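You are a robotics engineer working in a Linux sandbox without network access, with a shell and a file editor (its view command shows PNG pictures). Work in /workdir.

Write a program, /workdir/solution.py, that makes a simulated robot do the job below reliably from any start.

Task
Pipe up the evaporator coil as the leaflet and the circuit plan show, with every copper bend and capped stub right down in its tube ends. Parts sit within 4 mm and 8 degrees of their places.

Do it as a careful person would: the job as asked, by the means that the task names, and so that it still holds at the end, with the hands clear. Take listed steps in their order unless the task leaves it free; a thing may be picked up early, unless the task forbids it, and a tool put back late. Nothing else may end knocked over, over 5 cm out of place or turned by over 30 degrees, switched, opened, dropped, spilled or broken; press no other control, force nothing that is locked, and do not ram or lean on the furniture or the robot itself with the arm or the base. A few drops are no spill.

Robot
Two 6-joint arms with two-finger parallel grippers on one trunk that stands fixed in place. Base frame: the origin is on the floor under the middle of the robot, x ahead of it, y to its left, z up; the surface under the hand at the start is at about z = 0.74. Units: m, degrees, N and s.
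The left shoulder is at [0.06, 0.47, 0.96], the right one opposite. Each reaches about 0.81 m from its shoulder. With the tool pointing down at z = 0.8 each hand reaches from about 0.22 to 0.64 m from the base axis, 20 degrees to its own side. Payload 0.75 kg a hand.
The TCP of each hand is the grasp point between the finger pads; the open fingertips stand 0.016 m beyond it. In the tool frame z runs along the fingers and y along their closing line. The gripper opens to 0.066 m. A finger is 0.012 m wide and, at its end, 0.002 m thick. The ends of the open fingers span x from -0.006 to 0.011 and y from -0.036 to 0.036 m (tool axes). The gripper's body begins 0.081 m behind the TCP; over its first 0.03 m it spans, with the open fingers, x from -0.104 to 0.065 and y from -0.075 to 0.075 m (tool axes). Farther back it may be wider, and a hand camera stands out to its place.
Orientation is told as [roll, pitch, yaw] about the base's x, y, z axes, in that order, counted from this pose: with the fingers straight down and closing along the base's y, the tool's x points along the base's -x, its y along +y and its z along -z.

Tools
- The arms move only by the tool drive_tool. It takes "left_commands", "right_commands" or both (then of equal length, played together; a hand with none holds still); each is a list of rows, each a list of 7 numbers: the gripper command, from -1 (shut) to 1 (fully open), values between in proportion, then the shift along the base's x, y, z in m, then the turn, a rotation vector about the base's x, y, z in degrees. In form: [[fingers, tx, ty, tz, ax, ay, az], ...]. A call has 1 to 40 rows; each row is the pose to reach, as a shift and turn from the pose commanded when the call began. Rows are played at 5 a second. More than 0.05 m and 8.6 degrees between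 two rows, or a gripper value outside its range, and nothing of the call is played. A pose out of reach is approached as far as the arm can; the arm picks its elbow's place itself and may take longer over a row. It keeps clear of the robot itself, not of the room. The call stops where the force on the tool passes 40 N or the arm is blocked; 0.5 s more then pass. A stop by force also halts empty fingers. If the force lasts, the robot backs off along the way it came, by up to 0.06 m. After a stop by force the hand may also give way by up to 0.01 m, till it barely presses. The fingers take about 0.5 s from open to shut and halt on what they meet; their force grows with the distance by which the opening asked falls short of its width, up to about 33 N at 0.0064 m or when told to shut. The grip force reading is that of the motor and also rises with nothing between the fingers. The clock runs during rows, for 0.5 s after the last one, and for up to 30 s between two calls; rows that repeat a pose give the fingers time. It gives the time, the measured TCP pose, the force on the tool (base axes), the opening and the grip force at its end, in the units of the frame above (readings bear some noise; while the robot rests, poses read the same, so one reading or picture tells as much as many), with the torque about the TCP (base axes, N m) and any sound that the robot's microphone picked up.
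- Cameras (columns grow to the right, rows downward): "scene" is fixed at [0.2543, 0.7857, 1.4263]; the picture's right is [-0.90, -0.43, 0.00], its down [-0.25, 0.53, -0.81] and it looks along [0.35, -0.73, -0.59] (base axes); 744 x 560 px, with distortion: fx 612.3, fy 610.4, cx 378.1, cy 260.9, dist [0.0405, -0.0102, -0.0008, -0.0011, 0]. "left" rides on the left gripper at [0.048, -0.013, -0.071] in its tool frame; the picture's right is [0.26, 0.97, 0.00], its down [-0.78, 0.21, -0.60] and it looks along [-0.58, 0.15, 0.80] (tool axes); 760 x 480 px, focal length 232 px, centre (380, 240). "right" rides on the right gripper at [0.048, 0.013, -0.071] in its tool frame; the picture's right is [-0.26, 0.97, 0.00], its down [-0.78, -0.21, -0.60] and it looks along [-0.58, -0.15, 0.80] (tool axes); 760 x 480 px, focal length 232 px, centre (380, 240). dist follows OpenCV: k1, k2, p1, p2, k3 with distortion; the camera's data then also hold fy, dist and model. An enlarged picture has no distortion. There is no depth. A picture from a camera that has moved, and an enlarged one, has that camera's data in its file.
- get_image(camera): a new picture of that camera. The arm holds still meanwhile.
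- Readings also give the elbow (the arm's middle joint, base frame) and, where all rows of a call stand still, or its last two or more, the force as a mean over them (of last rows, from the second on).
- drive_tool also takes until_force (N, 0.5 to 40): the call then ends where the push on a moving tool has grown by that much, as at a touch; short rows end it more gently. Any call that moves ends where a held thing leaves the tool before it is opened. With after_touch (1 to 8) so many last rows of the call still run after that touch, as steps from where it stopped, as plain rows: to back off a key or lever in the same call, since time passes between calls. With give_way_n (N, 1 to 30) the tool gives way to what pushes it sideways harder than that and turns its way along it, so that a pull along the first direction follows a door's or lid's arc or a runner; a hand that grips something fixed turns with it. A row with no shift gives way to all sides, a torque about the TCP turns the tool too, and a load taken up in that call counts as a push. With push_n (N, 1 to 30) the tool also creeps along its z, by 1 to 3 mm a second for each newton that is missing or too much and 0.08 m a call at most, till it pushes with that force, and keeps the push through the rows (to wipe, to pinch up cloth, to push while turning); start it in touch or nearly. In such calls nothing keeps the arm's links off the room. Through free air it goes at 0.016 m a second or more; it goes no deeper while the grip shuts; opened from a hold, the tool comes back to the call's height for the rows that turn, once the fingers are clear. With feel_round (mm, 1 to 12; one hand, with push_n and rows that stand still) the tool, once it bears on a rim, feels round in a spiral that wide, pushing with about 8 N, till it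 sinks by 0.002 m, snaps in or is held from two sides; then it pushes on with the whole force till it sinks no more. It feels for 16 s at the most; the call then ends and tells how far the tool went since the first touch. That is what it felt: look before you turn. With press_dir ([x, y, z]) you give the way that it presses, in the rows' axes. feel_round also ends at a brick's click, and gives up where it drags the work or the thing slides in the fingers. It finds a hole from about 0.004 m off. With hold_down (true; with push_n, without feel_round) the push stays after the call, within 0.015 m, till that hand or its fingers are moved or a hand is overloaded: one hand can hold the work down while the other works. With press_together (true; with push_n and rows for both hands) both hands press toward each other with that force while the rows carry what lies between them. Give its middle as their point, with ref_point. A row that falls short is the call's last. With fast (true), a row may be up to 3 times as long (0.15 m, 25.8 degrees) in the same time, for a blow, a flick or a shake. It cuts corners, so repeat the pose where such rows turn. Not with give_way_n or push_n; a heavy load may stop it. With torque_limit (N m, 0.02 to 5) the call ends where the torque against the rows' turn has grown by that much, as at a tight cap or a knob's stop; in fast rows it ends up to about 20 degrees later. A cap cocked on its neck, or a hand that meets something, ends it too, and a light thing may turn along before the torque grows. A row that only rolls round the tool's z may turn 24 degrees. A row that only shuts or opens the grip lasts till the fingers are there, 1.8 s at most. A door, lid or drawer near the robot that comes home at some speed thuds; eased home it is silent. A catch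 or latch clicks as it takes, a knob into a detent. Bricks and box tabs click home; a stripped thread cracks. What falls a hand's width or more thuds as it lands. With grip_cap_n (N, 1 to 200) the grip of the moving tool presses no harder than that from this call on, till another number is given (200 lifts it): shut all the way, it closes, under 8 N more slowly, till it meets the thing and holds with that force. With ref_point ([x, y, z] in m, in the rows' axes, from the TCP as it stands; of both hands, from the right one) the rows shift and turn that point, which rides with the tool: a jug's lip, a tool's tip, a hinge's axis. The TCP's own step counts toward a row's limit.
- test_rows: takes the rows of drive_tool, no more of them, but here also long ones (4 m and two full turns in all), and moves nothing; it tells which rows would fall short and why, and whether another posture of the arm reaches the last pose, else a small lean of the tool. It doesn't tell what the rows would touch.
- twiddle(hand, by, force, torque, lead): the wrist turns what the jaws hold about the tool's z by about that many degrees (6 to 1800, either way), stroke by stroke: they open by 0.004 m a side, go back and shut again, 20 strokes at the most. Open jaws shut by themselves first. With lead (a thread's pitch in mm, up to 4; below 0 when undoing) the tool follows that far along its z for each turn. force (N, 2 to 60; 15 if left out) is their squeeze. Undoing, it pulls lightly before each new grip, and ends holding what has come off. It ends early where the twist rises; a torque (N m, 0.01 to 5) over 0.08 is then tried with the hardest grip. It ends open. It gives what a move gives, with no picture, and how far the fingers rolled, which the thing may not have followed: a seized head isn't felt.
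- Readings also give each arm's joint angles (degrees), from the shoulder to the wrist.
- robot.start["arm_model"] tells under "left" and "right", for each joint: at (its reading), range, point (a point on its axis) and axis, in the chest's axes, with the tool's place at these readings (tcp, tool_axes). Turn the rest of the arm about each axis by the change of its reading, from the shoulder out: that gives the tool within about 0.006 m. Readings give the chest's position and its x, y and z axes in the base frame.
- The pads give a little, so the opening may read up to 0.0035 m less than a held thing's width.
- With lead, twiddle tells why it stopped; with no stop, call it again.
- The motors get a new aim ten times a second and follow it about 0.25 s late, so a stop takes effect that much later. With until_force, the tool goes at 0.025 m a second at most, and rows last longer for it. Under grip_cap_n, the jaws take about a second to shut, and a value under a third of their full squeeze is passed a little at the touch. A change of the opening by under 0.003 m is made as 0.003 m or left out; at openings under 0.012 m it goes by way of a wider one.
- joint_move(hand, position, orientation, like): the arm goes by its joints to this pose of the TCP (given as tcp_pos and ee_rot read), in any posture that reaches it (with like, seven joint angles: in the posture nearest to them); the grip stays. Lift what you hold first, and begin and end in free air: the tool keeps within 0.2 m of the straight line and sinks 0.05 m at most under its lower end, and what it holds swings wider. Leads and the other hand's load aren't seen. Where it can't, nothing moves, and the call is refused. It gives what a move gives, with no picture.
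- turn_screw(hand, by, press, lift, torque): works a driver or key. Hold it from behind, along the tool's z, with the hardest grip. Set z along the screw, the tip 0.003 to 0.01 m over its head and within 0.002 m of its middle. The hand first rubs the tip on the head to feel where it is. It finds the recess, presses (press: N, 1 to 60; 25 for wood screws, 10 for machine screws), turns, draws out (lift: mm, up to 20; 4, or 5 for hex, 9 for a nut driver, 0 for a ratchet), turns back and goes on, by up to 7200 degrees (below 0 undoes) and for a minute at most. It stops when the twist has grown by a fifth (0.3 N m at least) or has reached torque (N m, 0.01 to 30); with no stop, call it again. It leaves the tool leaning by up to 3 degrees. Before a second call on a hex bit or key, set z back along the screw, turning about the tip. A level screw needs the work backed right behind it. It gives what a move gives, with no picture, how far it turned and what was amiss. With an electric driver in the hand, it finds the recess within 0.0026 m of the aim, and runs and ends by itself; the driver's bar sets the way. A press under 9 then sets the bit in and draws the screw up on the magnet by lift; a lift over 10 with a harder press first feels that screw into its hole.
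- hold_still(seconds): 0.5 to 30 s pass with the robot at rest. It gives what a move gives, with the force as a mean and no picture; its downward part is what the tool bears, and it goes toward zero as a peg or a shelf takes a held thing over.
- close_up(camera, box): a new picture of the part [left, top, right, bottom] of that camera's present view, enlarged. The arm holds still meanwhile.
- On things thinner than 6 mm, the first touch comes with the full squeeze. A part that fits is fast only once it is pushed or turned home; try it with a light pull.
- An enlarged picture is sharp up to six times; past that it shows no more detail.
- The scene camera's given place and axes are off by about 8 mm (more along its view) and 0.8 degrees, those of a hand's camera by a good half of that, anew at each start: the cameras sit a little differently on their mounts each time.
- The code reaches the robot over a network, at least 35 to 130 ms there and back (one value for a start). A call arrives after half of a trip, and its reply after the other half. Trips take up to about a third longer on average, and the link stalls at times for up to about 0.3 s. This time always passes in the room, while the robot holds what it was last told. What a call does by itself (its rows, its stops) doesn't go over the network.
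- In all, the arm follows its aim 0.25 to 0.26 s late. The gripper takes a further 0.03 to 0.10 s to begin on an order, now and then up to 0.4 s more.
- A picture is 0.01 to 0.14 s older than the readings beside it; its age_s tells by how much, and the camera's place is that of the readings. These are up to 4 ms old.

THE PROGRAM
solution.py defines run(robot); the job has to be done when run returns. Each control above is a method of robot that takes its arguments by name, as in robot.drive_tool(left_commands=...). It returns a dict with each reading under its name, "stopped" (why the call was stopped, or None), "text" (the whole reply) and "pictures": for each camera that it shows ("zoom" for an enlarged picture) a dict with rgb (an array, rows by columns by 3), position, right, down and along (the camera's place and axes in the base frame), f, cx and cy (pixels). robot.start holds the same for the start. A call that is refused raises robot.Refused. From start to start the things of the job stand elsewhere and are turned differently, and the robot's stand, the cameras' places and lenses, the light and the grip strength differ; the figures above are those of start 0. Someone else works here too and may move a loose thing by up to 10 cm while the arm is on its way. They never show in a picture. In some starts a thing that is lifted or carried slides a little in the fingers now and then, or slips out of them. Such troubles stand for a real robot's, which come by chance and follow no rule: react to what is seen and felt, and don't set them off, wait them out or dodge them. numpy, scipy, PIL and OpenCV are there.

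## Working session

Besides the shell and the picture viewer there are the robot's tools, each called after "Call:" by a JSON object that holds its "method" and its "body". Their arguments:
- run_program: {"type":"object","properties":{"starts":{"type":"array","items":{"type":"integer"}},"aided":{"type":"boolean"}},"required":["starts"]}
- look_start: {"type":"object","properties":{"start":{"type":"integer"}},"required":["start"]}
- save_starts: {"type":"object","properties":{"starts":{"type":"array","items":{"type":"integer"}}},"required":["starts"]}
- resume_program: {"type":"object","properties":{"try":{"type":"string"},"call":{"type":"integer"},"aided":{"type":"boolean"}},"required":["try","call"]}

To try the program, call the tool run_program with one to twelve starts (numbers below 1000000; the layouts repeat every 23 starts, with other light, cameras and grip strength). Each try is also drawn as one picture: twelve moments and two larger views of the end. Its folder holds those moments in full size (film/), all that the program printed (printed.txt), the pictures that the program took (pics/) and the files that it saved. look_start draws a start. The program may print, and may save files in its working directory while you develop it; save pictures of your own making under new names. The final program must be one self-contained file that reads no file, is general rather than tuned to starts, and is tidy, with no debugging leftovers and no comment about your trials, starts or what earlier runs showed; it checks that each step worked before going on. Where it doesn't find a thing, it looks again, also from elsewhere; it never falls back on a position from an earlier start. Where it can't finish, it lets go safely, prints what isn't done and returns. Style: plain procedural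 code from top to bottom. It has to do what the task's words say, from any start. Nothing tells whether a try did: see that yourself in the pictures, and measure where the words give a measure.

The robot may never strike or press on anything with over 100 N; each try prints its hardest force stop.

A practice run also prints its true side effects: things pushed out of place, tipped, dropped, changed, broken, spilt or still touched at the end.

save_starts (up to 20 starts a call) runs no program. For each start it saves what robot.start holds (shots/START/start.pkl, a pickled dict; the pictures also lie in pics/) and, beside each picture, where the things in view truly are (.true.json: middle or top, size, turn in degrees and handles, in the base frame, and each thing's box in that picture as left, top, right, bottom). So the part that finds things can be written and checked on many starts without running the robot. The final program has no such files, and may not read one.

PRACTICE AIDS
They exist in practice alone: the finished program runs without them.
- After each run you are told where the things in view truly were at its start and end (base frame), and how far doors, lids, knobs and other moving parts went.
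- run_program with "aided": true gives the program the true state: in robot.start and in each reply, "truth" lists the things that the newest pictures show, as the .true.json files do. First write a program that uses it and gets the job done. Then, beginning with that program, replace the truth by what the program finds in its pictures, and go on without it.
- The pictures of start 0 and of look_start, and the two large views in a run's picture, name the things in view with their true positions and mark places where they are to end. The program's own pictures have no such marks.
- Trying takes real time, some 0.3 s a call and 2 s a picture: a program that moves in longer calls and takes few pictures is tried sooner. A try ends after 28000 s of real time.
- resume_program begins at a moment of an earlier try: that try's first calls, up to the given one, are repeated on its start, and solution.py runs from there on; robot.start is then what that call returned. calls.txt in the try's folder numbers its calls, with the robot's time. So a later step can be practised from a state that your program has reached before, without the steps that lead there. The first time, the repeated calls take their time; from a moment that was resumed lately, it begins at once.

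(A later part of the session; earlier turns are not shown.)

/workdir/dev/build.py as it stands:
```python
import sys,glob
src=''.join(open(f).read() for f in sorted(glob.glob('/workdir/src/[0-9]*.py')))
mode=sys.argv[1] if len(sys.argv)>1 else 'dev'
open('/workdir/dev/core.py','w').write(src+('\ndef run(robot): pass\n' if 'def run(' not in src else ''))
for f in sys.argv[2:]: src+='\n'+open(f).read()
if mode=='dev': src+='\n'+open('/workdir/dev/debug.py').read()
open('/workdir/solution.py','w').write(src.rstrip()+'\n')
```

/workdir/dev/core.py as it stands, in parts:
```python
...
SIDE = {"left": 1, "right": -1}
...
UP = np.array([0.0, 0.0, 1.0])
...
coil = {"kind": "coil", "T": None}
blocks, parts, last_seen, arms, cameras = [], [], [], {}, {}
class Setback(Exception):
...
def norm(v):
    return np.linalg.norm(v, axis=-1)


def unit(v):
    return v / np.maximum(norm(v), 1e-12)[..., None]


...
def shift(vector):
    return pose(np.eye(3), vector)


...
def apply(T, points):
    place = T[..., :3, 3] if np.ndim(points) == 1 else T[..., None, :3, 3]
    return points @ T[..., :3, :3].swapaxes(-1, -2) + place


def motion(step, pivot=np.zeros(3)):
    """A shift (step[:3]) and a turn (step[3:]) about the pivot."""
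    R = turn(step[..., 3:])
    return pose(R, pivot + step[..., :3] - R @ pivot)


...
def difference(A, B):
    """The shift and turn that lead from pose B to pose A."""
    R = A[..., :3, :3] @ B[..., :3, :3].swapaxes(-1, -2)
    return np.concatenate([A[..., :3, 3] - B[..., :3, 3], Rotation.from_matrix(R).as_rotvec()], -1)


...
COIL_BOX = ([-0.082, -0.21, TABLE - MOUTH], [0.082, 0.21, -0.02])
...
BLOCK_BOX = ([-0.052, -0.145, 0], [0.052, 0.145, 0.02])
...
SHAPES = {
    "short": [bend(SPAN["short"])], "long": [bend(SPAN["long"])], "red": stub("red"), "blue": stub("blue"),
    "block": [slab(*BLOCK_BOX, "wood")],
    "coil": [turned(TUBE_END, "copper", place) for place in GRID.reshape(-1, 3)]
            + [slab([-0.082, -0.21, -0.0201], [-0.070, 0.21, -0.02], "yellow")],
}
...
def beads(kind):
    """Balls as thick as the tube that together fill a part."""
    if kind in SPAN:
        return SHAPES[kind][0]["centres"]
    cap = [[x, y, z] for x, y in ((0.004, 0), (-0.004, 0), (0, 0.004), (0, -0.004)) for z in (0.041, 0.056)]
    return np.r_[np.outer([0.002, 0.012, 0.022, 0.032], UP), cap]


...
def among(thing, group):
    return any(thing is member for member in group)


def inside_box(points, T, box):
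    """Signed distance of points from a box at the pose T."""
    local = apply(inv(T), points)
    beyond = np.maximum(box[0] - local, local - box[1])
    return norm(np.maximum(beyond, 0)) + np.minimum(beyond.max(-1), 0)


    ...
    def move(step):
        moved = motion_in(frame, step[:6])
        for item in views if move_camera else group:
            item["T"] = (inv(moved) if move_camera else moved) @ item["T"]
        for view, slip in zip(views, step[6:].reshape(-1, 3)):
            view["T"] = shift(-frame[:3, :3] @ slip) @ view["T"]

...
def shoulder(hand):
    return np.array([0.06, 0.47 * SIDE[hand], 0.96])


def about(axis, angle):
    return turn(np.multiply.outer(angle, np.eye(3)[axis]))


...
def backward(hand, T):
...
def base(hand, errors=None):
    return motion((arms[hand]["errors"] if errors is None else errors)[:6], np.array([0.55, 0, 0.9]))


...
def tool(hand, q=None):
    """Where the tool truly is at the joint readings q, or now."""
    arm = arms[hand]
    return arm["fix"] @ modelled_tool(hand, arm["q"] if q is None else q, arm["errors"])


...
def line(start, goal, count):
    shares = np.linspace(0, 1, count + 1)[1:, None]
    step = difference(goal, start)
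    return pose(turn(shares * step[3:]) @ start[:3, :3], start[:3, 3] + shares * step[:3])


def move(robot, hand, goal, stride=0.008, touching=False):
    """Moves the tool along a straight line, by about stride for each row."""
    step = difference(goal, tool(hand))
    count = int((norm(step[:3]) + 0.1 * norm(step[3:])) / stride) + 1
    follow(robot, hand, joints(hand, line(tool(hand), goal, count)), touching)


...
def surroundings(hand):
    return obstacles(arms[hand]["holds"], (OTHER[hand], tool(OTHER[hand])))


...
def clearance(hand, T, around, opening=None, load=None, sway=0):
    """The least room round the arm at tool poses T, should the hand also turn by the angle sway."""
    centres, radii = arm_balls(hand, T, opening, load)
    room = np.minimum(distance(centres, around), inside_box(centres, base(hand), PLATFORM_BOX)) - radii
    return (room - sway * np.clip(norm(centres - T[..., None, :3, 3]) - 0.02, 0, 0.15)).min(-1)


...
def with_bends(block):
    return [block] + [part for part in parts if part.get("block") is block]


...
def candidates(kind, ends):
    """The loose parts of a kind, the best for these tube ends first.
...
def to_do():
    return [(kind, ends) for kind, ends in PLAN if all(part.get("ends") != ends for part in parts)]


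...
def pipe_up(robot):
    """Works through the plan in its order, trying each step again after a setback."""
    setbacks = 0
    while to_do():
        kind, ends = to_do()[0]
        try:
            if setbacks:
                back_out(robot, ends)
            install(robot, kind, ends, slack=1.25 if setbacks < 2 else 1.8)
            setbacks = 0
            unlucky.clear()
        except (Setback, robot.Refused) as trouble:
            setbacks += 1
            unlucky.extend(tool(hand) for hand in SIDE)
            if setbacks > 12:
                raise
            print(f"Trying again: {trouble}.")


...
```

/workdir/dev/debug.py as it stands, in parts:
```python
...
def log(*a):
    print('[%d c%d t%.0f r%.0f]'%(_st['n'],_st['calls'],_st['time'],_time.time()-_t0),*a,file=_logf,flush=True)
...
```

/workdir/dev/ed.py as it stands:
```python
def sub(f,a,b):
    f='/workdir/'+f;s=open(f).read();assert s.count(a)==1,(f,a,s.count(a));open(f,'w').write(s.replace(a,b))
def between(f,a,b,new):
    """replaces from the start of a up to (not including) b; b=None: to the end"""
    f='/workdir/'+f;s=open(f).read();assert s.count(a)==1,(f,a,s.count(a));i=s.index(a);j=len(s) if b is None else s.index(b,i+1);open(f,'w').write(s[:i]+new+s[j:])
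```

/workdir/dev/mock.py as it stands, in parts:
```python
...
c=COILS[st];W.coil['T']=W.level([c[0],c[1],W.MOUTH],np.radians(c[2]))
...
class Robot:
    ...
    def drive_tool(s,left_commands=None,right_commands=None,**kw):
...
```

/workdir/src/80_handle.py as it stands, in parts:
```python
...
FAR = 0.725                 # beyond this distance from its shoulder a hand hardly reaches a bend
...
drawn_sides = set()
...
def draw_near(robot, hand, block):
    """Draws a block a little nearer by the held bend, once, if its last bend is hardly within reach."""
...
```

```bash
cd /workdir && tail -2 /tmp/bash_jobs.1000/821a50be8bfc/stdout | sed 's/Trying again: //g; s/a part slipped out of the fingers.|//g'
```

```text
DROP short [0.34 0.05]|DROP short [0.3  0.23]|DROP short [ 0.3  -0.14]|a part isn't where it was.|COLLISION right -0.0046 [ 0.32 -0.15  0.8 ] t 1397|DROP short [0.34 0.  ]|DROP short [ 0.38 -0.19]|DROP short [ 0.38 -0.19]|a part isn't where it was.|DROP short [ 0.36 -0.06]|DROP short [0.35 0.13]|COLLISION left -0.0025 [0.33 0.14 0.76] t 2176|COLLISION left -0.0025 [0.33 0.14 0.76] t 2176|COLLISION left -0.0023 [0.33 0.14 0.76] t 2177|DROP long [0.36 0.11]|DROP long [ 0.37 -0.09]|DROP long [ 0.36 -0.19]|DROP long [ 0.32 -0.13]|DROP long [ 0.35 -0.04]|DROP long [ 0.28 -0.19]|DROP blue [ 0.32 -0.16]|DROP red [0.39 0.19]|MOCK 0 2 seated 14 sim 3470 pics 699 real 486| handovers 48-14
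DROP short [ 0.41 -0.06]|a part isn't where it was.|DROP short [0.42 0.02]|DROP short [ 0.39 -0.24]|DROP short [0.33 0.27]|DROP short [0.4  0.17]|DROP short [0.34 0.29]|COLLISION left -0.0046 [0.36 0.31 0.76] t 1234|DROP long [ 0.29 -0.12]|DROP long [0.37 0.28]|DROP long [ 0.36 -0.16]|DROP red [ 0.36 -0.28]|DROP red [ 0.29 -0.09]|MOCK 7 2 seated 14 sim 2210 pics 495 real 270| handovers 32-14
```

```bash
cd /workdir && python3 - <<'E'
import sys;sys.path.insert(0,'dev')
from ed import *
H='src/80_handle.py'
between(H,'def draw_near','def fetch','''def draw_near(robot, hand, block):
    """Draws a block a little nearer by the held bend, once, if its last bend is hardly within reach."""
    group, start = with_bends(block), tool(hand)
    reach = [norm((thing["T"][:3, 3] - apply(base(hand), shoulder(hand)))[:2]) for thing in group]
    if max(reach) < FAR or block["side"] != SIDE[hand] or block["side"] in drawn_sides:
        return
    along = -np.sign(block["T"][0, 1]) * unit(block["T"][:3, 1] * [1, 1, 0])
    others = np.vstack([apply(part["T"], beads(part["kind"])) for part in parts
                        if part is not arms[hand]["holds"] and not among(part, group)] + [UP])

    def is_clear(step):
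        drawn, path = shift(step) @ block["T"], line(start, shift(step) @ start, 4)
        return (inside_box(others, drawn, BLOCK_BOX).min() > 0.014
                and inside_box(apply(drawn, SHAPES["block"][0]["edge"]), coil["T"], COIL_BOX).min() > 0.014
                and clearance(hand, path, surroundings(hand)).min() > 0.005)

    steps = [length * way for length in (0.038, 0.026) for way in about(2, np.radians([0, 10, -10, 20, -20])) @ along]
    step = next(filter(is_clear, steps), None)
    if step is not None:
        drawn_sides.add(block["side"])
        move(robot, hand, shift(step) @ start, 0.002, touching=True)
        for thing in group:
            thing["T"] = shift(difference(tool(hand), start)[:3] * [1, 1, 0]) @ thing["T"]


''')
open('dev/drop.py','w').write('''
# ---- experiment: lets parts fall and spoils what is known of their places
_xr=np.random.default_rng();_dropped=set();_moved=set();_play0=play;_fetch0=fetch
def play(robot,hand,commands):
    a=arms[hand];p=a['holds'];step=len(to_do())
    k=_xr.geometric(0.04)
    if p is not None and step not in _dropped and k<len(commands) and len(commands)>5:
        T=tool(hand,backward(hand,commands[k]))@p['grip']
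        if T[2,3]>0.765:
            _dropped.add(step);_play0(robot,hand,commands[:k])
            robot.drive_tool(**{hand+'_commands':[[0,0,0,0,0,0,0]]*3})
            log('DROPPED',p['kind'],(p['T'][:3,3]*1e3).round())
            return _play0(robot,hand,np.array([a['command']]*3))
    _play0(robot,hand,commands)
def fetch(robot,kind,ends):
    step=len(to_do());c=candidates(kind,ends)
    if step not in _moved and c and not last_seen and _xr.random()<0.25:
        g=with_bends(c[0]['block']) if 'block' in c[0] else c[:1]
        for _ in range(30):
            d=unit(_xr.normal(size=3)*[1,1,0])*_xr.uniform(.03,.1);M=motion(np.r_[d,0,0,_xr.uniform(-.2,.2)],g[0]['T'][:3,3])
            X=np.array([apply(M,t['T'][:3,3]) for t in g])
            if inside_box(X,coil['T'],COIL_BOX).min()>.06 and X[:,0].max()<.72:
                for t in g: t['T']=M@t['T']
                log('MOVED',g[0]['kind'],d*1e3);break
    _moved.add(step);_fetch0(robot,kind,ends)
_print=print
def print(*a):
    if not str(a[0]).startswith('Trying'): _print(*a)
''')
E
python3 dev/build.py dev dev/drop.py; rm -rf runs/00[3-9]* runs/01[01]*; cd /workdir; OMP_NUM_THREADS=1 timeout 60 python3 dev/mock.py 0 | head; grep -E "DROPPED|MOVED|Trace" /tmp/mock0/log.txt | head -3
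```

```text
Traceback (most recent call last):
  File "/workdir/solution.py", line 1883, in run
    try: _run(_Robot(robot));log('end')
         ~~~~^^^^^^^^^^^^^^^
  File "/workdir/solution.py", line 1756, in run
    find_coil(robot)
    ~~~~~~~~~^^^^^^^
  File "/workdir/solution.py", line 1086, in find_coil
    tries.append((spot_coil(view), coil["T"], view["T"]))
                  ~~~~~~~~~^^^^^^
  File "/workdir/solution.py", line 1072, in spot_coil
    result = align_from_afar(view, spread(0.008, 1))
  File "/workdir/solution.py", line 924, in align_from_afar
    best = align(view, frame, sigma, rough=True)
  File "/workdir/solution.py", line 918, in align
    return match([view], landmarks(), frame, sigma, rough, move_camera=True)
  File "/workdir/solution.py", line 1833, in match
    log('    match',views[0].get('camera') if move_camera else group[0]['kind'],len(views),'rough' if rough else '',r['count'],'%.2f'%r['share'],(d*MM).round(1),'sd',np.sqrt(np.diag(r['cover'])[:6])*MM)
    ~~~^^^^^^^^^^^^^^^^^^^^^^^^^^^^^^^^^^^^^^^^^^^^^^^^^^^^^^^^^^^^^^^^^^^^^^^^^^^^^^^^^^^^^^^^^^^^^^^^^^^^^^^^^^^^^^^^^^^^^^^^^^^^^^^^^^^^^^^^^^^^^^^^^^^^^^^^^^^^^^^^^^^^^^^^^^^^^^^^^^^^^^^^^^^^^^^^^^^
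  File "/workdir/solution.py", line 1808, in log
    print('[%d c%d t%.0f r%.0f]'%(_st['n'],_st['calls'],_st['time'],_time.time()-_t0),*a,file=_logf,flush=True)
    ~~~~~^^^^^^^^^^^^^^^^^^^^^^^^^^^^^^^^^^^^^^^^^^^^^^^^^^^^^^^^^^^^^^^^^^^^^^^^^^^^^^^^^^^^^^^^^^^^^^^^^^^^^^
TypeError: print() got an unexpected keyword argument 'file'

During handling of the above exception, another exception occurred:

Traceback (most recent call last):
  File "/workdir/dev/mock.py", line 100, in <module>
    runpy.run_path('/workdir/solution.py')['run'](R)
    ~~~~~~~~~~~~~~~~~~~~~~~~~~~~~~~~~~~~~~~~~~~~~^^^
  File "/workdir/solution.py", line 1885, in run
    import traceback;log(traceback.format_exc());print('CRASH',traceback.format_exc()[-400:])
                     ~~~^^^^^^^^^^^^^^^^^^^^^^^^
  File "/workdir/solution.py", line 1808, in log
    print('[%d c%d t%.0f r%.0f]'%(_st['n'],_st['calls'],_st['time'],_time.time()-_t0),*a,file=_logf,flush=True)
    ~~~~~^^^^^^^^^^^^^^^^^^^^^^^^^^^^^^^^^^^^^^^^^^^^^^^^^^^^^^^^^^^^^^^^^^^^^^^^^^^^^^^^^^^^^^^^^^^^^^^^^^^^^^
TypeError: print() got an unexpected keyword argument 'file'
```

```bash
cd /workdir && ls && ls dev src && cat dev/drop.py && cat dev/build.py && cat dev/debug.py && wc -l src/*
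```

```text
bak
dev
pics
runs
shots
solution.py
src
start0
dev:
a.py
b.py
base.py
bench.py
build.py
c.py
cal.pkl
coils.pkl
core.py
d.py
debug.py
drop.py
e.py
e1.py
e2.py
ed.py
f.py
g.py
h.py
i.py
j.py
k.py
kin.py
lg.sh
mock.py
mocks.sh
mont.py
off.py
plan0.py
plot.py
s1.py
s2.py
show.py
stand.py
t1.py
t2.py
t3.py
t4.py
vis.py
x1.py
x1a.py
x1b.py
x1c.py
x1d.py
x2.py

src:
10_basics.py
20_shapes.py
30_vision.py
40_arm.py
50_plan.py
60_look.py
65_find.py
70_pick.py
80_handle.py
90_run.py

# ---- experiment: lets parts fall and spoils what is known of their places
_xr=np.random.default_rng();_dropped=set();_moved=set();_play0=play;_fetch0=fetch
def play(robot,hand,commands):
    a=arms[hand];p=a['holds'];step=len(to_do())
    k=_xr.geometric(0.04)
    if p is not None and step not in _dropped and k<len(commands) and len(commands)>5:
        T=tool(hand,backward(hand,commands[k]))@p['grip']
        if T[2,3]>0.765:
            _dropped.add(step);_play0(robot,hand,commands[:k])
            robot.drive_tool(**{hand+'_commands':[[0,0,0,0,0,0,0]]*3})
            log('DROPPED',p['kind'],(p['T'][:3,3]*1e3).round())
            return _play0(robot,hand,np.array([a['command']]*3))
    _play0(robot,hand,commands)
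def fetch(robot,kind,ends):
    step=len(to_do());c=candidates(kind,ends)
    if step not in _moved and c and not last_seen and _xr.random()<0.25:
        g=with_bends(c[0]['block']) if 'block' in c[0] else c[:1]
        for _ in range(30):
            d=unit(_xr.normal(size=3)*[1,1,0])*_xr.uniform(.03,.1);M=motion(np.r_[d,0,0,_xr.uniform(-.2,.2)],g[0]['T'][:3,3])
            X=np.array([apply(M,t['T'][:3,3]) for t in g])
            if inside_box(X,coil['T'],COIL_BOX).min()>.06 and X[:,0].max()<.72:
                for t in g: t['T']=M@t['T']
                log('MOVED',g[0]['kind'],d*1e3);break
    _moved.add(step);_fetch0(robot,kind,ends)
_print=print
def print(*a):
    if not str(a[0]).startswith('Trying'): _print(*a)
import sys,glob
src=''.join(open(f).read() for f in sorted(glob.glob('/workdir/src/[0-9]*.py')))
mode=sys.argv[1] if len(sys.argv)>1 else 'dev'
open('/workdir/dev/core.py','w').write(src+('\ndef run(robot): pass\n' if 'def run(' not in src else ''))
for f in sys.argv[2:]: src+='\n'+open(f).read()
if mode=='dev': src+='\n'+open('/workdir/dev/debug.py').read()
open('/workdir/solution.py','w').write(src.rstrip()+'\n')
# ---- development only
import pickle as _pickle, time as _time
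np.set_printoptions(precision=2,suppress=True,linewidth=200)
_t0=_time.time();_st=dict(n=0,calls=0,truth=None,time=0)
_logf=open('log.txt','w')
def log(*a):
    print('[%d c%d t%.0f r%.0f]'%(_st['n'],_st['calls'],_st['time'],_time.time()-_t0),*a,file=_logf,flush=True)
MM=np.r_[[1e3]*3,[57.3]*3]
def state(): return dict(coil=coil,blocks=blocks,parts=parts,arms=arms,last_seen=last_seen,gains={c:(v['gain'],v['T']) for c,v in cameras.items()})
def snap(name,views,**extra):
    _pickle.dump(dict(state(),views=[{k:x for k,x in v.items() if k not in('image','like','arms')} for v in views],**extra),open('s%04d_%s.pkl'%(_st['calls'],name),'wb'))
class _Robot:
    def __init__(s,r): s.r=r;s.start=r.start;s.Refused=r.Refused
    def __getattr__(s,name):
        def call(**kw):
            r=getattr(s.r,name)(**kw);_st['calls']+=1;_st['time']=r.get('time',_st['time']);_st['last']=r if 'left_opening' in r else _st.get('last')
            if r.get('truth'): _st['truth']=r['truth']
            if name in('get_image','close_up'): _st['pic']=r['pictures']['zoom' if name=='close_up' else kw['camera']]
            if r.get('stopped') or name not in('drive_tool','get_image','close_up'): log(name,'STOP' if r.get('stopped') else '',r['text'][:400].replace('\n',' | '))
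            elif name=='drive_tool' and any(w in r['text'] for w in('sound','short','thud','click')): log('TEXT',' | '.join(l for l in r['text'].split('\n') if not l.startswith(('left_','right_','chest')))[:600])
            return r
        return call
_photo=photo
def photo(robot,camera,at=None,size=0.2):
    v=_photo(robot,camera,at,size);p=_st['pic'];v['camera']=camera;v['file']='p%04d_%s.jpg'%(_st['calls'],camera);v['pic']={k:x for k,x in p.items() if k!='rgb'}
    v['poses']={h:tool(h) for h in SIDE};cv2.imwrite(v['file'],p['rgb'][...,::-1],[cv2.IMWRITE_JPEG_QUALITY,93,cv2.IMWRITE_JPEG_SAMPLING_FACTOR,cv2.IMWRITE_JPEG_SAMPLING_FACTOR_444]);return v
_match=match
def match(views,group,frame,sigma,rough=False,move_camera=False):
    item=views[0] if move_camera else group[0];T=item['T']
    r=_match(views,group,frame,sigma,rough,move_camera)
    d=difference(inv(frame)@item['T']@inv(T)@frame,np.eye(4))
    log('    match',views[0].get('camera') if move_camera else group[0]['kind'],len(views),'rough' if rough else '',r['count'],'%.2f'%r['share'],(d*MM).round(1),'sd',np.sqrt(np.diag(r['cover'])[:6])*MM)
    return r
_best_match=best_match
def best_match(views,group,guesses):
    before=[x['T'] for x in group+views];r=_best_match(views,group,guesses);_st['fit']=r
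    snap(group[0]['kind'],views,group=group,guesses=guesses,before=before,truth=_st['truth']);return r
def _wrap(name,say):
    f=globals()[name]
    def g(*a,**kw):
        t=_time.process_time()
        try: r=f(*a,**kw)
        except Setback as e: log('SETBACK in',name,e);raise
        log(*say(r,*a,**kw),'cpu %.1f'%(_time.process_time()-t));return r
    globals()[name]=g
def _F(hand): return 'F',_st['last'][hand+'_wrist_force'],'open',arms[hand]['opening']
def _true(part):
    L=[t for t in _st['truth'] or [] if ('bend' in t['name'] or 'stub' in t['name']) and 'block' not in t['name']]
    if not L: return ()
    t=min(L,key=lambda t:norm(np.array(t['centre'])-middle(part)));return 'TRUE d',((np.array(t['centre'])-middle(part))*1e3).round(),'tilt',t['tilt'],'foot',t['foot_top_z'][0]
def _ends(): return to_do()[0][1] if to_do() else PLAN[-1][1]
def _g(g): return () if g is None else ((g[:3,3]*1e3).round(),g[:3,2],g[:3,1])
_wrap('travel',lambda r,robot,hand,goals:('  travel',hand,(r[:3,3]*1e3).round(),'q',np.degrees(arms[hand]['q']).round(),'err',(difference(tool(hand),r)*MM).round(1)))
_wrap('move',lambda r,robot,hand,goal,*a,**k:('  move',hand,'err',(difference(tool(hand),goal)*MM).round(1),*_F(hand)))
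_wrap('press',lambda r,robot,hand,goal,force:('  press',hand,round(force),'err',(difference(tool(hand),goal)*MM).round(1),*_F(hand)))
_wrap('set_fingers',lambda r,robot,hand,o:('  fingers',hand,o,*_F(hand),_st['last'][hand+'_grip_force']))
_wrap('look',lambda r,robot,hand,*a,**k:('  look',hand,r['doubt'],len(arms[hand]['sightings']),'fix',(difference(tool(hand),inv(arms[hand]['fix'])@tool(hand))*MM).round(1)))
_wrap('measure',lambda r,robot,part,home=None:(' MEAS',_st['fit']['count'],'%.2f'%_st['fit']['share'],'off %.1f z %.1f tilt %.1f'%(off_centre(part,_ends())*1e3,(part['T'][2,3]-MOUTH+DEPTH)*1e3,tilt(part)*57.3),'grip',(inv(part['grip'])[:3,3]*1e3).round(1),*_true(part)))
_wrap('sight',lambda r,robot,hand,part:(' SIGHT',_st['fit']['count'],'%.2f'%_st['fit']['share'],(part['T'][:3,3]*1e3).round(1),'tilt %.1f'%(tilt(part)*57.3),*_true(part)))
_wrap('plan_pick',lambda r,part,ends:('PICK',part['kind'],(part['T'][:3,3]*1e3).round(),ends,'%.1f'%r[0],r[1],*_g(r[2])))
_wrap('plan_handover',lambda r,giver,*a:('HANDOVER',giver,'%.1f'%r[0],*_g(r[1]),'->',*_g(r[2]),'at',*_g(r[3])[:1]))
_wrap('watch',lambda r,robot,hand,part,T:(' watch',hand,(apply(inv(T),camera_pose(hand)[:3,3])*1e3).round()))
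_wrap('find_parts',lambda r,robot:('FOUND',len(parts),'missing',missing(),[(p['kind'],(p['T'][:3,3]*1e3).round().tolist(),round(tilt(p)*57.3)) for p in parts if not p.get('ends')]))
_wrap('spot_fallen',lambda r,views,kind:(snap('fallen',views,kind=kind,truth=_st['truth']) or 'fallen',kind,missing()))
_wrap('find_block',lambda r,views,side:(snap('findblock',views,side=side,truth=_st['truth']) or 'block',side,missing()))
_wrap('draw_near',lambda r,robot,hand,block:('DRAW',drawn_sides,(block['T'][:3,3]*1e3).round(),np.array([norm((t['T'][:3,3]-apply(base(hand),shoulder(hand)))[:2])*1e3 for t in with_bends(block)]).round()))
_wrap('tamp',lambda r,robot,part,ends:('TAMP',))
_wrap('set_down',lambda r,robot,hand:('SETDOWN',))
_wrap('stand_up',lambda r,*a:('STANDUP',))
_wrap('check_over',lambda r,robot:('CHECK',[(round((p['T'][2,3]-MOUTH+DEPTH)*1e3,1).item(),round(tilt(p)*57.3)) for p in parts],to_do()))
def _done(r,robot,kind,ends,slack):
    _st['n']+=1;p=[p for p in parts if p.get('ends')==ends][0];return 'DONE',_st['n'],kind,'z %.1f tilt %.1f'%((DEPTH-depth_in(p,ends))*1e3,tilt(p)*57.3),*_true(p)
_wrap('install',_done)
_follow=follow;_play=play;_moves=[]
def play(robot,hand,commands,**kw):
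    a=arms[hand];d=dict(hand=hand,q0=a['q'],c0=backward(hand,a['command']),c=backward(hand,commands),way=a['way'],held=a['holds'] is not None,kind=_st.pop('mode','play'))
    _play(robot,hand,commands,**kw);_moves.append(dict(d,q1=a['q'],F=_st['last'][hand+'_wrist_force'],call=_st['calls']))
def follow(robot,hand,path,touching=False,**kw):
    _st['mode']='touch' if touching else 'free';_follow(robot,hand,path,touching,**kw);_moves[-1]['goal']=path[-1]
_run=run
def run(robot):
    try: _run(_Robot(robot));log('end')
    except Exception:
        import traceback;log(traceback.format_exc());print('CRASH',traceback.format_exc()[-400:])
    _pickle.dump(_moves,open('moves.pkl','wb'))
  115 src/10_basics.py
  134 src/20_shapes.py
  256 src/30_vision.py
  222 src/40_arm.py
  142 src/50_plan.py
  170 src/60_look.py
  219 src/65_find.py
  156 src/70_pick.py
  261 src/80_handle.py
   96 src/90_run.py
 1771 total
```

```bash
cd /workdir && cat src/10_basics.py src/20_shapes.py src/30_vision.py
```

```text
"""Pipes up the evaporator coil with the bends and stubs that stand beside it.

The cameras' pictures are matched against outlines of the coil and the parts.
That gives where everything is, and also how each arm differs from its readings.
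Each part is picked, handed to the other arm if need be, measured in the fingers,
lowered into its tube ends and checked. Lengths are in m and angles in radians.
"""
import cv2
import numpy as np
from scipy.linalg import block_diag
from scipy.spatial import cKDTree
from scipy.spatial.transform import Rotation

# ---------------------------------------------------------------- the job

# The circuit plan in the leaflet's order. Tube ends are (row, column), with
# row 2 at the yellow front edge and column 0 on the left.
PLAN = [
    ("short", [(0, 1), (0, 2)]), ("short", [(0, 5), (0, 6)]), ("short", [(2, 1), (2, 2)]),
    ("short", [(0, 4), (1, 4)]), ("short", [(0, 3), (1, 3)]), ("short", [(0, 0), (1, 0)]),
    ("short", [(1, 5), (2, 5)]), ("short", [(1, 7), (2, 7)]),
    ("long", [(1, 2), (2, 3)]), ("long", [(1, 6), (0, 7)]),
    ("blue", [(1, 1)]), ("blue", [(2, 6)]), ("red", [(2, 4)]), ("red", [(2, 0)]),
]
PITCH = 0.05                # between tube ends, and between the bends in a block
SPAN = {"short": PITCH, "long": PITCH * 2 ** 0.5}
TUBE = 0.0062               # radius of the copper tube
LEG = 0.024                 # straight length of a bend's legs
TABLE = 0.74
MOUTH = 0.865               # height of the tube ends' rims
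DEPTH = 0.012               # how far a part goes into a tube end
GRID = np.array([[[(1 - r) * PITCH, (3.5 - c) * PITCH, 0] for c in range(8)] for r in range(3)])
SIDE = {"left": 1, "right": -1}
OTHER = {"left": "right", "right": "left"}
UP = np.array([0.0, 0.0, 1.0])

rng = np.random.default_rng(0)
coil = {"kind": "coil", "T": None}
blocks, parts, last_seen, arms, cameras = [], [], [], {}, {}


class Setback(Exception):
    """A step went wrong; the job goes on from what is then seen."""


# ---------------------------------------------------------------- poses as 4 x 4 matrices

inv = np.linalg.inv


def norm(v):
    return np.linalg.norm(v, axis=-1)


def unit(v):
    return v / np.maximum(norm(v), 1e-12)[..., None]


def ramp(x, zero, one):
    return np.clip((x - zero) / (one - zero), 0, 1)


def turn(vector):
    return Rotation.from_rotvec(vector).as_matrix()


def pose(axes, place):
    T = np.zeros(np.broadcast_shapes(np.shape(axes)[:-2], np.shape(place)[:-1]) + (4, 4))
    T[..., :3, :3], T[..., :3, 3], T[..., 3, 3] = axes, place, 1
    return T


def shift(vector):
    return pose(np.eye(3), vector)


def raised(T, by):
    return shift(by * UP) @ T


def backed(T, by):
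    return T @ shift(-by * UP)


def level(place, yaw):
    return pose(turn(np.multiply.outer(yaw, UP)), place)


def apply(T, points):
    place = T[..., :3, 3] if np.ndim(points) == 1 else T[..., None, :3, 3]
    return points @ T[..., :3, :3].swapaxes(-1, -2) + place


def motion(step, pivot=np.zeros(3)):
    """A shift (step[:3]) and a turn (step[3:]) about the pivot."""
    R = turn(step[..., 3:])
    return pose(R, pivot + step[..., :3] - R @ pivot)


def motion_in(frame, step):
    """A shift and a turn along and about the axes of a frame."""
    return frame @ motion(step) @ inv(frame)


def difference(A, B):
    """The shift and turn that lead from pose B to pose A."""
    R = A[..., :3, :3] @ B[..., :3, :3].swapaxes(-1, -2)
    return np.concatenate([A[..., :3, 3] - B[..., :3, 3], Rotation.from_matrix(R).as_rotvec()], -1)


def spread(place, angle):
    """Standard deviations of a pose, from m and degrees."""
    return np.r_[np.broadcast_to(place, 3), np.radians(np.broadcast_to(angle, 3))]


# ---------------------------------------------------------------- shapes of the things

def tube(centres, axes, radii, colour):
    """A body made of a chain of circles. Its sharp edges come with the normals of their two faces."""
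    first = unit(np.cross(axes, [0.36, 0.93, 0.05]))
    angle = np.linspace(0, 2 * np.pi, 28, endpoint=False)[:, None]
    out = first[:, None] * np.cos(angle) + np.cross(axes, first)[:, None] * np.sin(angle)
    rings = centres[:, None] + radii[:, None, None] * out
    flare = np.r_[np.pi / 2, np.arctan2(np.diff(radii), norm(np.diff(centres, axis=0))), -np.pi / 2]
    sharp = np.diff(flare) < -0.01
    faces = [out * np.cos(one)[:, None, None] - (axes * np.sin(one)[:, None])[:, None] for one in (flare[:-1], flare[1:])]
    return dict(centres=centres, axes=axes, radii=radii, rings=rings, colour=colour,
                edge=rings[sharp].reshape(-1, 3), faces=np.array(faces)[:, sharp].reshape(2, -1, 3),
                tangent=np.cross(axes[:, None], out)[sharp].reshape(-1, 3))


def turned(profile, colour, place=np.zeros(3)):
    """An upright round body, from (height, radius) pairs."""
    heights, radii = np.array(profile).T
    return tube(place + np.outer(heights, UP), np.tile(UP, (len(radii), 1)), radii, colour)


def bend(span):
    """A bend in the x-z plane, its origin midway between its feet."""
    angle = np.r_[0, 0, 0, np.linspace(0, np.pi, 17), np.pi, np.pi, np.pi]
    across, height = span / 2 * np.cos(angle), LEG + span / 2 * np.sin(angle)
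    height[:3] = height[:-4:-1] = 0, 0.0016, LEG / 2
    return tube(np.c_[across, 0 * angle, height], np.c_[-np.sin(angle), 0 * angle, np.cos(angle)],
                TUBE - 0.001 * (height == 0), "copper")


def stub(colour):
    return [turned([(0, TUBE - 0.001), (0.0016, TUBE), (0.014, TUBE), (0.028, TUBE)], "copper"),
            turned([(0.028, 0.0088), (0.035, 0.0088)], "brass"),
            turned([(0.0353, 0.009), (0.0367, 0.0105), (0.0595, 0.0105), (0.0625, 0.0088)], colour)]


def slab(low, high, colour):
    corners = np.array([[low[0], low[1]], [high[0], low[1]], [high[0], high[1]], [low[0], high[1]]])
    rings = np.array([np.c_[corners, np.full(4, z)] for z in (low[2], high[2])])
    edge, tangent = [], []
    for a, b in zip(rings.reshape(-1, 3), np.roll(rings, 1, 1).reshape(-1, 3)):
        n = int(norm(b - a) / 0.006)
        edge.append(a + np.outer((np.arange(n) + 0.5) / n, b - a))
        tangent.append(np.tile(unit(b - a), (n, 1)))
    edge, tangent = np.vstack(edge), np.vstack(tangent)
    faces = np.array([np.cross(UP, tangent), np.where(edge[:, 2:] > low[2], UP, -UP)])
    return dict(rings=rings, colour=colour, edge=edge, faces=faces, tangent=tangent)


TUBE_END = [(-0.020, 0.0063), (-0.0165, 0.0063), (-0.013, 0.0074), (-0.003, 0.0074), (0, 0.009)]
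COIL_BOX = ([-0.082, -0.21, TABLE - MOUTH], [0.082, 0.21, -0.02])
STAND_BOX = ([0.217, -0.5, TABLE - MOUTH], [0.5, 0.5, 0.3])
BLOCK_BOX = ([-0.052, -0.145, 0], [0.052, 0.145, 0.02])
BLOCK_SLOTS = shift([[0, (k - 2.5) * PITCH, 0.0075] for k in range(6)])
SHAPES = {
    "short": [bend(SPAN["short"])], "long": [bend(SPAN["long"])], "red": stub("red"), "blue": stub("blue"),
    "block": [slab(*BLOCK_BOX, "wood")],
    "coil": [turned(TUBE_END, "copper", place) for place in GRID.reshape(-1, 3)]
            + [slab([-0.082, -0.21, -0.0201], [-0.070, 0.21, -0.02], "yellow")],
}


def feet(kind):
    return np.outer([0.5, -0.5], [SPAN[kind], 0, 0]) if kind in SPAN else np.zeros((1, 3))


def top(kind):
    return (LEG + SPAN[kind] / 2 + TUBE if kind in SPAN else 0.062) * UP


def middle(part):
    return apply(part["T"], top(part["kind"]) / 2)


def beads(kind):
    """Balls as thick as the tube that together fill a part."""
    if kind in SPAN:
        return SHAPES[kind][0]["centres"]
    cap = [[x, y, z] for x, y in ((0.004, 0), (-0.004, 0), (0, 0.004), (0, -0.004)) for z in (0.041, 0.056)]
    return np.r_[np.outer([0.002, 0.012, 0.022, 0.032], UP), cap]


def seat(ends):
    """The pose of a part that is right down in these tube ends."""
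    places = apply(coil["T"], np.array([GRID[end] for end in ends]))
    across = places[0] - places[-1]
    return level(places.mean(0) - DEPTH * UP, np.arctan2(across[1], across[0]))


def alike(kind, T):
    """The poses in which a part looks as it does at T."""
    count = 2 if kind in SPAN else 18
    return T @ level(np.zeros(3), np.arange(count) * 2 * np.pi / count)


def tilt(part):
    return np.arccos(min(part["T"][2, 2], 1))


def off_centre(part, ends):
    """How far the part's feet are beside the middles of these tube ends, at the most."""
    places, wanted = (apply(T, feet(part["kind"]))[:, :2] for T in (part["T"], seat(ends)))
    return norm(places[:, None] - wanted).min(1).max()


def depth_in(part, ends):
    """How deep the part's higher foot is in these tube ends; not above 0 if it isn't in them."""
    return MOUTH - apply(part["T"], feet(part["kind"]))[:, 2].max() if off_centre(part, ends) < 0.004 else 0


def is_in(part, ends):
    return depth_in(part, ends) > 0 and tilt(part) < np.radians(8 + 1000 * depth_in(part, ends))


def is_down(part, ends, slack=1):
    return depth_in(part, ends) > DEPTH - 0.0015 * slack and tilt(part) < np.radians(3.5) * slack


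def things():
    return [coil] + blocks + parts


def among(thing, group):
    return any(thing is member for member in group)


def inside_box(points, T, box):
    """Signed distance of points from a box at the pose T."""
    local = apply(inv(T), points)
    beyond = np.maximum(box[0] - local, local - box[1])
    return norm(np.maximum(beyond, 0)) + np.minimum(beyond.max(-1), 0)


# ---------------------------------------------------------------- pictures

def hues(image):
    """Red over green and green over blue, as logarithms, which shade leaves alone."""
    log = np.log(image + 8)
    return log[..., 0] - log[..., 1], log[..., 1] - log[..., 2]


def white_balance(picture):
    """Gains that give the blue-grey table top the same colour in every camera."""
    image = cv2.blur(picture["rgb"].astype(np.float32), (5, 5))
    a, b = hues(image)
    table = (a < -0.03) & (b < -0.02) & (a > -0.35) & (b > -0.35) & (image[..., 1] > 70)
    gain = np.array([125, 142, 160]) / np.median(image[table], 0) if table.sum() > 2000 else np.ones(3)
    return (gain / gain.mean()).astype(np.float32)


def given_pose(picture):
    axes = np.array([picture["right"], picture["down"], picture["along"]]).T
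    return pose(Rotation.from_matrix(axes).as_matrix(), picture["position"])


def view_of(picture, gain, T):
    """A picture seen from the pose T, with how much each pixel is like each colour."""
    rgb, f, cx, cy = picture["rgb"], picture["f"], picture["cx"], picture["cy"]
    if "dist" in picture:
        lens, ideal = (np.array([[f, 0, cx], [0, fy, cy], [0, 0, 1]]) for fy in (picture["fy"], f))
        rgb = cv2.undistort(rgb, lens, np.array(picture["dist"], float), None, ideal)
    image = cv2.GaussianBlur(rgb.astype(np.float32) * gain, (0, 0), 0.7)
    a, b = hues(cv2.GaussianBlur(image, (0, 0), 0.6))
    rust, light = a - 0.5 * b, image.max(2)
    red = ramp(a - 1.5 * b, 0.35, 0.5) * ramp(a, 0.45, 0.6) * np.maximum(ramp(light, 90, 120), ramp(b, 0.25, 0.1))
    copper = ramp(rust, 0.08, 0.18) * ramp(a + b, 0.15, 0.3) * ramp(light, 25, 45) * (1 - red)
    square = np.ones((9, 9), np.uint8)
    glint = cv2.morphologyEx(ramp(light, 205, 235), cv2.MORPH_TOPHAT, square)
    dull = 0.6 * ramp(rust, 0.03, 0.12) * ramp(np.abs(b), 0.2, 0.1) * ramp(light, 45, 70) * (1 - red)
    copper = np.max([copper, dull, glint * cv2.dilate(copper, square)], 0)
    like = dict(red=red, copper=copper, blue=ramp(b, -0.16, -0.34),
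                yellow=ramp(b - a, 0.2, 0.4) * ramp(light, 90, 130),
                wood=ramp(a + b, 0.3, 0.5) * ramp(rust, -0.2, -0.1) * ramp(rust, 0.22, 0.14) * ramp(light, 60, 90),
                finger=ramp(light, 80, 60) * ramp(a, -0.1, -0.03) * (1 - copper))
    return dict(T=T, f=f, centre=np.array([cx, cy]) - 0.5, image=image, like=like, doubt=0.002)


def project(view, points):
    local = apply(inv(view["T"]), points)
    return view["f"] * local[..., :2] / np.maximum(local[..., 2:], 1e-3) + view["centre"], local[..., 2]


def sample(image, pixels):
    flat = pixels.reshape(-1, 2)
    padded = np.r_[flat, np.zeros((1000 - len(flat) % 1000, 2))].astype(np.float32).reshape(-1, 1000, 2)
    values = cv2.remap(image, padded, None, cv2.INTER_LINEAR).reshape(-1, *image.shape[2:])
    return values[:len(flat)].reshape(pixels.shape[:-1] + image.shape[2:])


def paint(view, bodies):
    """A picture of the number (from 1) of the (thing, body) pair that each pixel should show."""
    labels = np.zeros(view["arms"].shape, np.uint8)
    pieces = []
    for number, (thing, body) in enumerate(bodies, 1):
        rings = apply(thing["T"], body["rings"])
        pixels, depth = project(view, rings)
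        if (pixels.max((0, 1)) < 0).any() or (pixels.min((0, 1)) > labels.shape[::-1]).any():
            continue
        far = norm((rings[1:] + rings[:-1]).mean(1) / 2 - view["T"][:3, 3]) + 10 * ("radii" not in body)
        corners = np.round(pixels * 16).astype(np.int32)
        pieces += [(far[k], number, corners[k:k + 2].reshape(-1, 2)) for k in range(len(far))
                   if depth[k:k + 2].min() > 0.004]
    for _, number, corners in sorted(pieces, key=lambda piece: -piece[0]):
        cv2.fillConvexPoly(labels, cv2.convexHull(corners), number, 8, 4)
    return labels


def outline(body, T, eye):
    """Points and directions on a body's sharp edges and on its flanks as seen from the eye."""
    eye = apply(inv(T), eye)
    on_rim = (body["faces"] * (eye - body["edge"])).sum(2).prod(0) < 0
    points, tangents = [body["edge"][on_rim]], [body["tangent"][on_rim]]
    if "radii" in body:
        length = norm(np.diff(body["centres"], axis=0))
        at = np.concatenate([k + (np.arange(n) + 0.5) / n for k, n in enumerate(np.round(length / 0.002))])
        k, share = at.astype(int), at[:, None] % 1
        centre, axis, radius = (x[k] * (1 - share) + x[k + 1] * share
                                for x in (body["centres"], body["axes"], body["radii"][:, None]))
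        slope = (np.diff(body["radii"])[k] / length[k])[:, None]
        sight = eye - centre
        height = (sight * axis).sum(1, keepdims=True)
        sight -= height * axis
        cos = (radius + slope * height) / np.maximum(norm(sight)[:, None], 1e-6)
        seen = np.abs(cos[:, 0]) < 0.95
        for side in (1, -1):
            out = cos * unit(sight) + side * np.sqrt(np.clip(1 - cos ** 2, 0, 1)) * unit(np.cross(axis, sight))
            points.append((centre + radius * out)[seen])
            tangents.append((axis + slope * out)[seen])
    return apply(T, np.vstack(points)), np.vstack(tangents) @ T[:3, :3].T


def behind_coil(eye, points):
    eye, points = (apply(inv(coil["T"]), x) for x in (eye, points))
    crossing = (np.array(COIL_BOX)[:, None] - eye) / (points - eye + 1e-9)
    enter, leave = crossing.min(0).max(1), crossing.max(0).min(1)
    return (enter < leave) & (enter > 0) & (enter < 0.98)


def sunk(points):
    """Whether points of a part are down in a tube end or in a block."""
    local = apply(inv(coil["T"]), points)
    in_tube = (local[:, 2] < 0.001) & (norm(local[:, None, :2] - GRID.reshape(-1, 3)[:, :2]).min(1) < 0.01)
    return np.any([in_tube] + [inside_box(points, block["T"], BLOCK_BOX) < 0.001 for block in blocks], 0)


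def contour(view, group):
    """Where the group's things should stand out in the picture against another colour."""
    bodies = [(thing, body) for thing in group + [t for t in things() if not among(t, group)]
              for body in SHAPES[thing["kind"]]]
    labels = paint(view, bodies)
    colours = np.array([""] + [body["colour"] for _, body in bodies])
    points, tangents, own = [], [], []
    for number, (thing, body) in enumerate(bodies, 1):
        if among(thing, group) and body["colour"] != "brass":
            X, along = outline(body, thing["T"], view["T"][:3, 3])
            shown = np.full(len(X), True) if thing["kind"] in ("coil", "block") else ~sunk(X)
            points.append(X[shown]), tangents.append(along[shown]), own.append(np.full(shown.sum(), number))
    points, tangents, own = np.vstack(points), np.vstack(tangents), np.concatenate(own)
    pixels, depth = project(view, points)
    normal = unit(project(view, points + 1e-4 * tangents)[0] - pixels)[:, ::-1] * [1, -1]
    size = np.array(labels.shape[::-1])

    def label(offset):
        column, row = np.round(pixels + offset * normal).clip(0, size - 1).astype(int).T
        return labels[row, column]

    normal[label(2.5) == own] *= -1
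    keep = ((depth > 0.02) & (pixels > 4).all(1) & (pixels < size - 5).all(1) & (label(-1.5) == own)
            & (colours[label(1.5)] != colours[own]) & (colours[label(3)] != colours[own])
            & (depth < sample(view["arms"], pixels)) & ~behind_coil(view["T"][:3, 3], points))
    found = dict(points=points, pixels=pixels, normal=normal, depth=depth, colour=colours[own])
    return {name: values[keep] for name, values in found.items()}


def edges(view, group, reach):
    """For the group's contour points, how many pixels away the picture's edge lies, within reach m."""
    found = contour(view, group)
    found["reach"] = np.clip(reach * view["f"] / found["depth"], 1.5, 25)
    widest = np.ceil(found["reach"].max(initial=2)) + 4
    offsets = np.arange(-widest, widest + 0.1, 0.5)
    lines = found["pixels"][:, None] + offsets[:, None] * found["normal"][:, None]
    profile, finger = sample(view["image"], lines), sample(view["like"]["finger"], lines)
    like = np.zeros_like(finger)
    for colour in set(found["colour"]):
        like[found["colour"] == colour] = sample(view["like"][colour], lines[found["colour"] == colour])
    slope, offsets = norm(profile[:, 2:] - profile[:, :-2])[:, 4:-4], offsets[5:-5]
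    score = (slope ** 0.3 * (slope > 3) * np.clip(like[:, :-10] - like[:, 10:], 0, 1) * (1 - finger[:, 10:])
             * np.exp(-0.5 * (offsets / found["reach"][:, None]) ** 2))[:, 1:-1]
    score *= (slope[:, 1:-1] >= slope[:, :-2]) & (slope[:, 1:-1] > slope[:, 2:])
    best = score.argmax(1) + 1
    before, peak, after = (slope[np.arange(len(best)), best + k] for k in (-1, 0, 1))
    found["offset"] = offsets[best] + 0.25 * (before - after) / np.minimum(before - 2 * peak + after, -1e-6) + 0.25
    matched = score.max(1) > 0.5
    hidden = finger[:, np.array([-6, 6]) + finger.shape[1] // 2].max(1) > 0.5
    return {name: values[matched] for name, values in found.items()}, int((matched | ~hidden).sum())


def sensitivity(view, found, frame):
    """Pixels that each contour point moves along its normal, per shift and turn in the frame."""
    local, normal = apply(inv(view["T"]), found["points"]), found["normal"]
    pull = np.c_[normal, -(normal * local[:, :2]).sum(1) / local[:, 2]] * view["f"] / local[:, 2:]
    pull = pull @ view["T"][:3, :3].T @ frame[:3, :3]
    return np.c_[pull, np.cross(apply(inv(frame), found["points"]), pull)]


def search(views, group, frame, sigma):
    """The shift and turn, roughly, that lays the group best on its colours."""
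    contours = []
    for view in views:
        found = contour(view, group)
        some = rng.permutation(len(found["points"]))[:250]
        contours.append({name: values[some] for name, values in found.items()})
    mean, cover = np.zeros(6), np.diag(sigma ** 2)
    for margin in np.linspace(0.005, 0.0025, 5):
        steps = np.r_[[mean], rng.multivariate_normal(mean, cover, 1000)]
        score = -0.5 * ((steps / sigma) ** 2).sum(1)
        for view, found in zip(views, contours):
            pixels = project(view, apply(motion_in(frame, steps), found["points"]))[0]
            out = found["normal"] * (margin * view["f"] / found["depth"])[:, None]
            for colour in set(found["colour"]):
                inner, outer = (sample(view["like"][colour], (pixels + side * out)[:, found["colour"] == colour])
                                for side in (-1, 1))
                score += (inner * (1 - outer)).sum(1)
        best = steps[np.argsort(-score)[:40]]
        mean, cover = best[:5].mean(0), 1.3 * np.cov(best.T) + 0.003 * np.diag(sigma ** 2)
    return best[0]


def match(views, group, frame, sigma, rough=False, move_camera=False):
    """Moves the group (or else the camera) till its contour lies on the pictures' edges.

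    sigma tells how far it may be off in the frame. Several views may also shift by their doubt.
    Returns how many contour points agree in the end, what share of those in sight that is,
    and the covariance of the result.
    """
    def move(step):
        moved = motion_in(frame, step[:6])
        for item in views if move_camera else group:
            item["T"] = (inv(moved) if move_camera else moved) @ item["T"]
        for view, slip in zip(views, step[6:].reshape(-1, 3)):
            view["T"] = shift(-frame[:3, :3] @ slip) @ view["T"]

    doubts = np.repeat([view["doubt"] if len(views) > 1 else 1e-6 for view in views], 3)
    total, prior = np.zeros(6 + len(doubts)), np.diag(1 / np.r_[sigma, doubts] ** 2)
    if rough:
        total[:6] = search(views, group, frame, sigma)
        move(total)
    for reach in (0.003, 0.002, 0.001, 0.001):
        found, in_sight = zip(*(edges(view, group, reach) for view in views))
        each = [sensitivity(view, one, frame) for view, one in zip(views, found)]
        rows = np.c_[np.vstack(each), block_diag(*(one[:, :3] for one in each))]
        offset, reach_px = (np.concatenate([one[name] for one in found]) for name in ("offset", "reach"))
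        noise = np.concatenate([np.hypot(0.9, 0.00025 * view["f"] / one["depth"]) for view, one in zip(views, found)])
        scale, step = np.maximum(0.8, reach_px / 3), np.zeros_like(total)
        for power in (1, 1, 2, 2, 2, 2):
            weighted = rows.T / noise ** 2 / (1 + ((offset - rows @ step) / scale) ** 2) ** power
            cover = inv(weighted @ rows + prior)
            step = cover @ (weighted @ offset - prior @ total)
        move(step)
        total = total + step
    agree = int((np.abs(offset - rows @ step) < 1.5 * scale).sum())
    return dict(count=agree, in_sight=sum(in_sight), share=agree / max(sum(in_sight), 1), cover=cover)


def merit(result):
    """Contour points that agree, less half of those that are in sight and don't."""
    return result["count"] * (1.5 - 0.5 / max(result["share"], 0.05))


def best_match(views, group, guesses):
    """Matches from each guess (pose of the group's first thing, frame, sigma) till one fits well.

    The first guess is tried as it is and then with a search; the best result is kept.
    """
    items, tries = group + views, []
    before = [item["T"] for item in items]
    for number, (T, frame, sigma) in enumerate(guesses[:1] + guesses):
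        for item, old in zip(items, before):
            item["T"] = T @ inv(before[0]) @ old if among(item, group) else old
        result = match(views, group, frame, sigma, rough=number > 0)
        tries.append((merit(result) - 2 * number, result, [item["T"] for item in items]))
        if result["share"] > 0.8 and result["count"] > 40:
            break
    _, result, poses = max(tries, key=lambda one: one[0])
    for item, T in zip(items, poses):
        item["T"] = T
    return result
```

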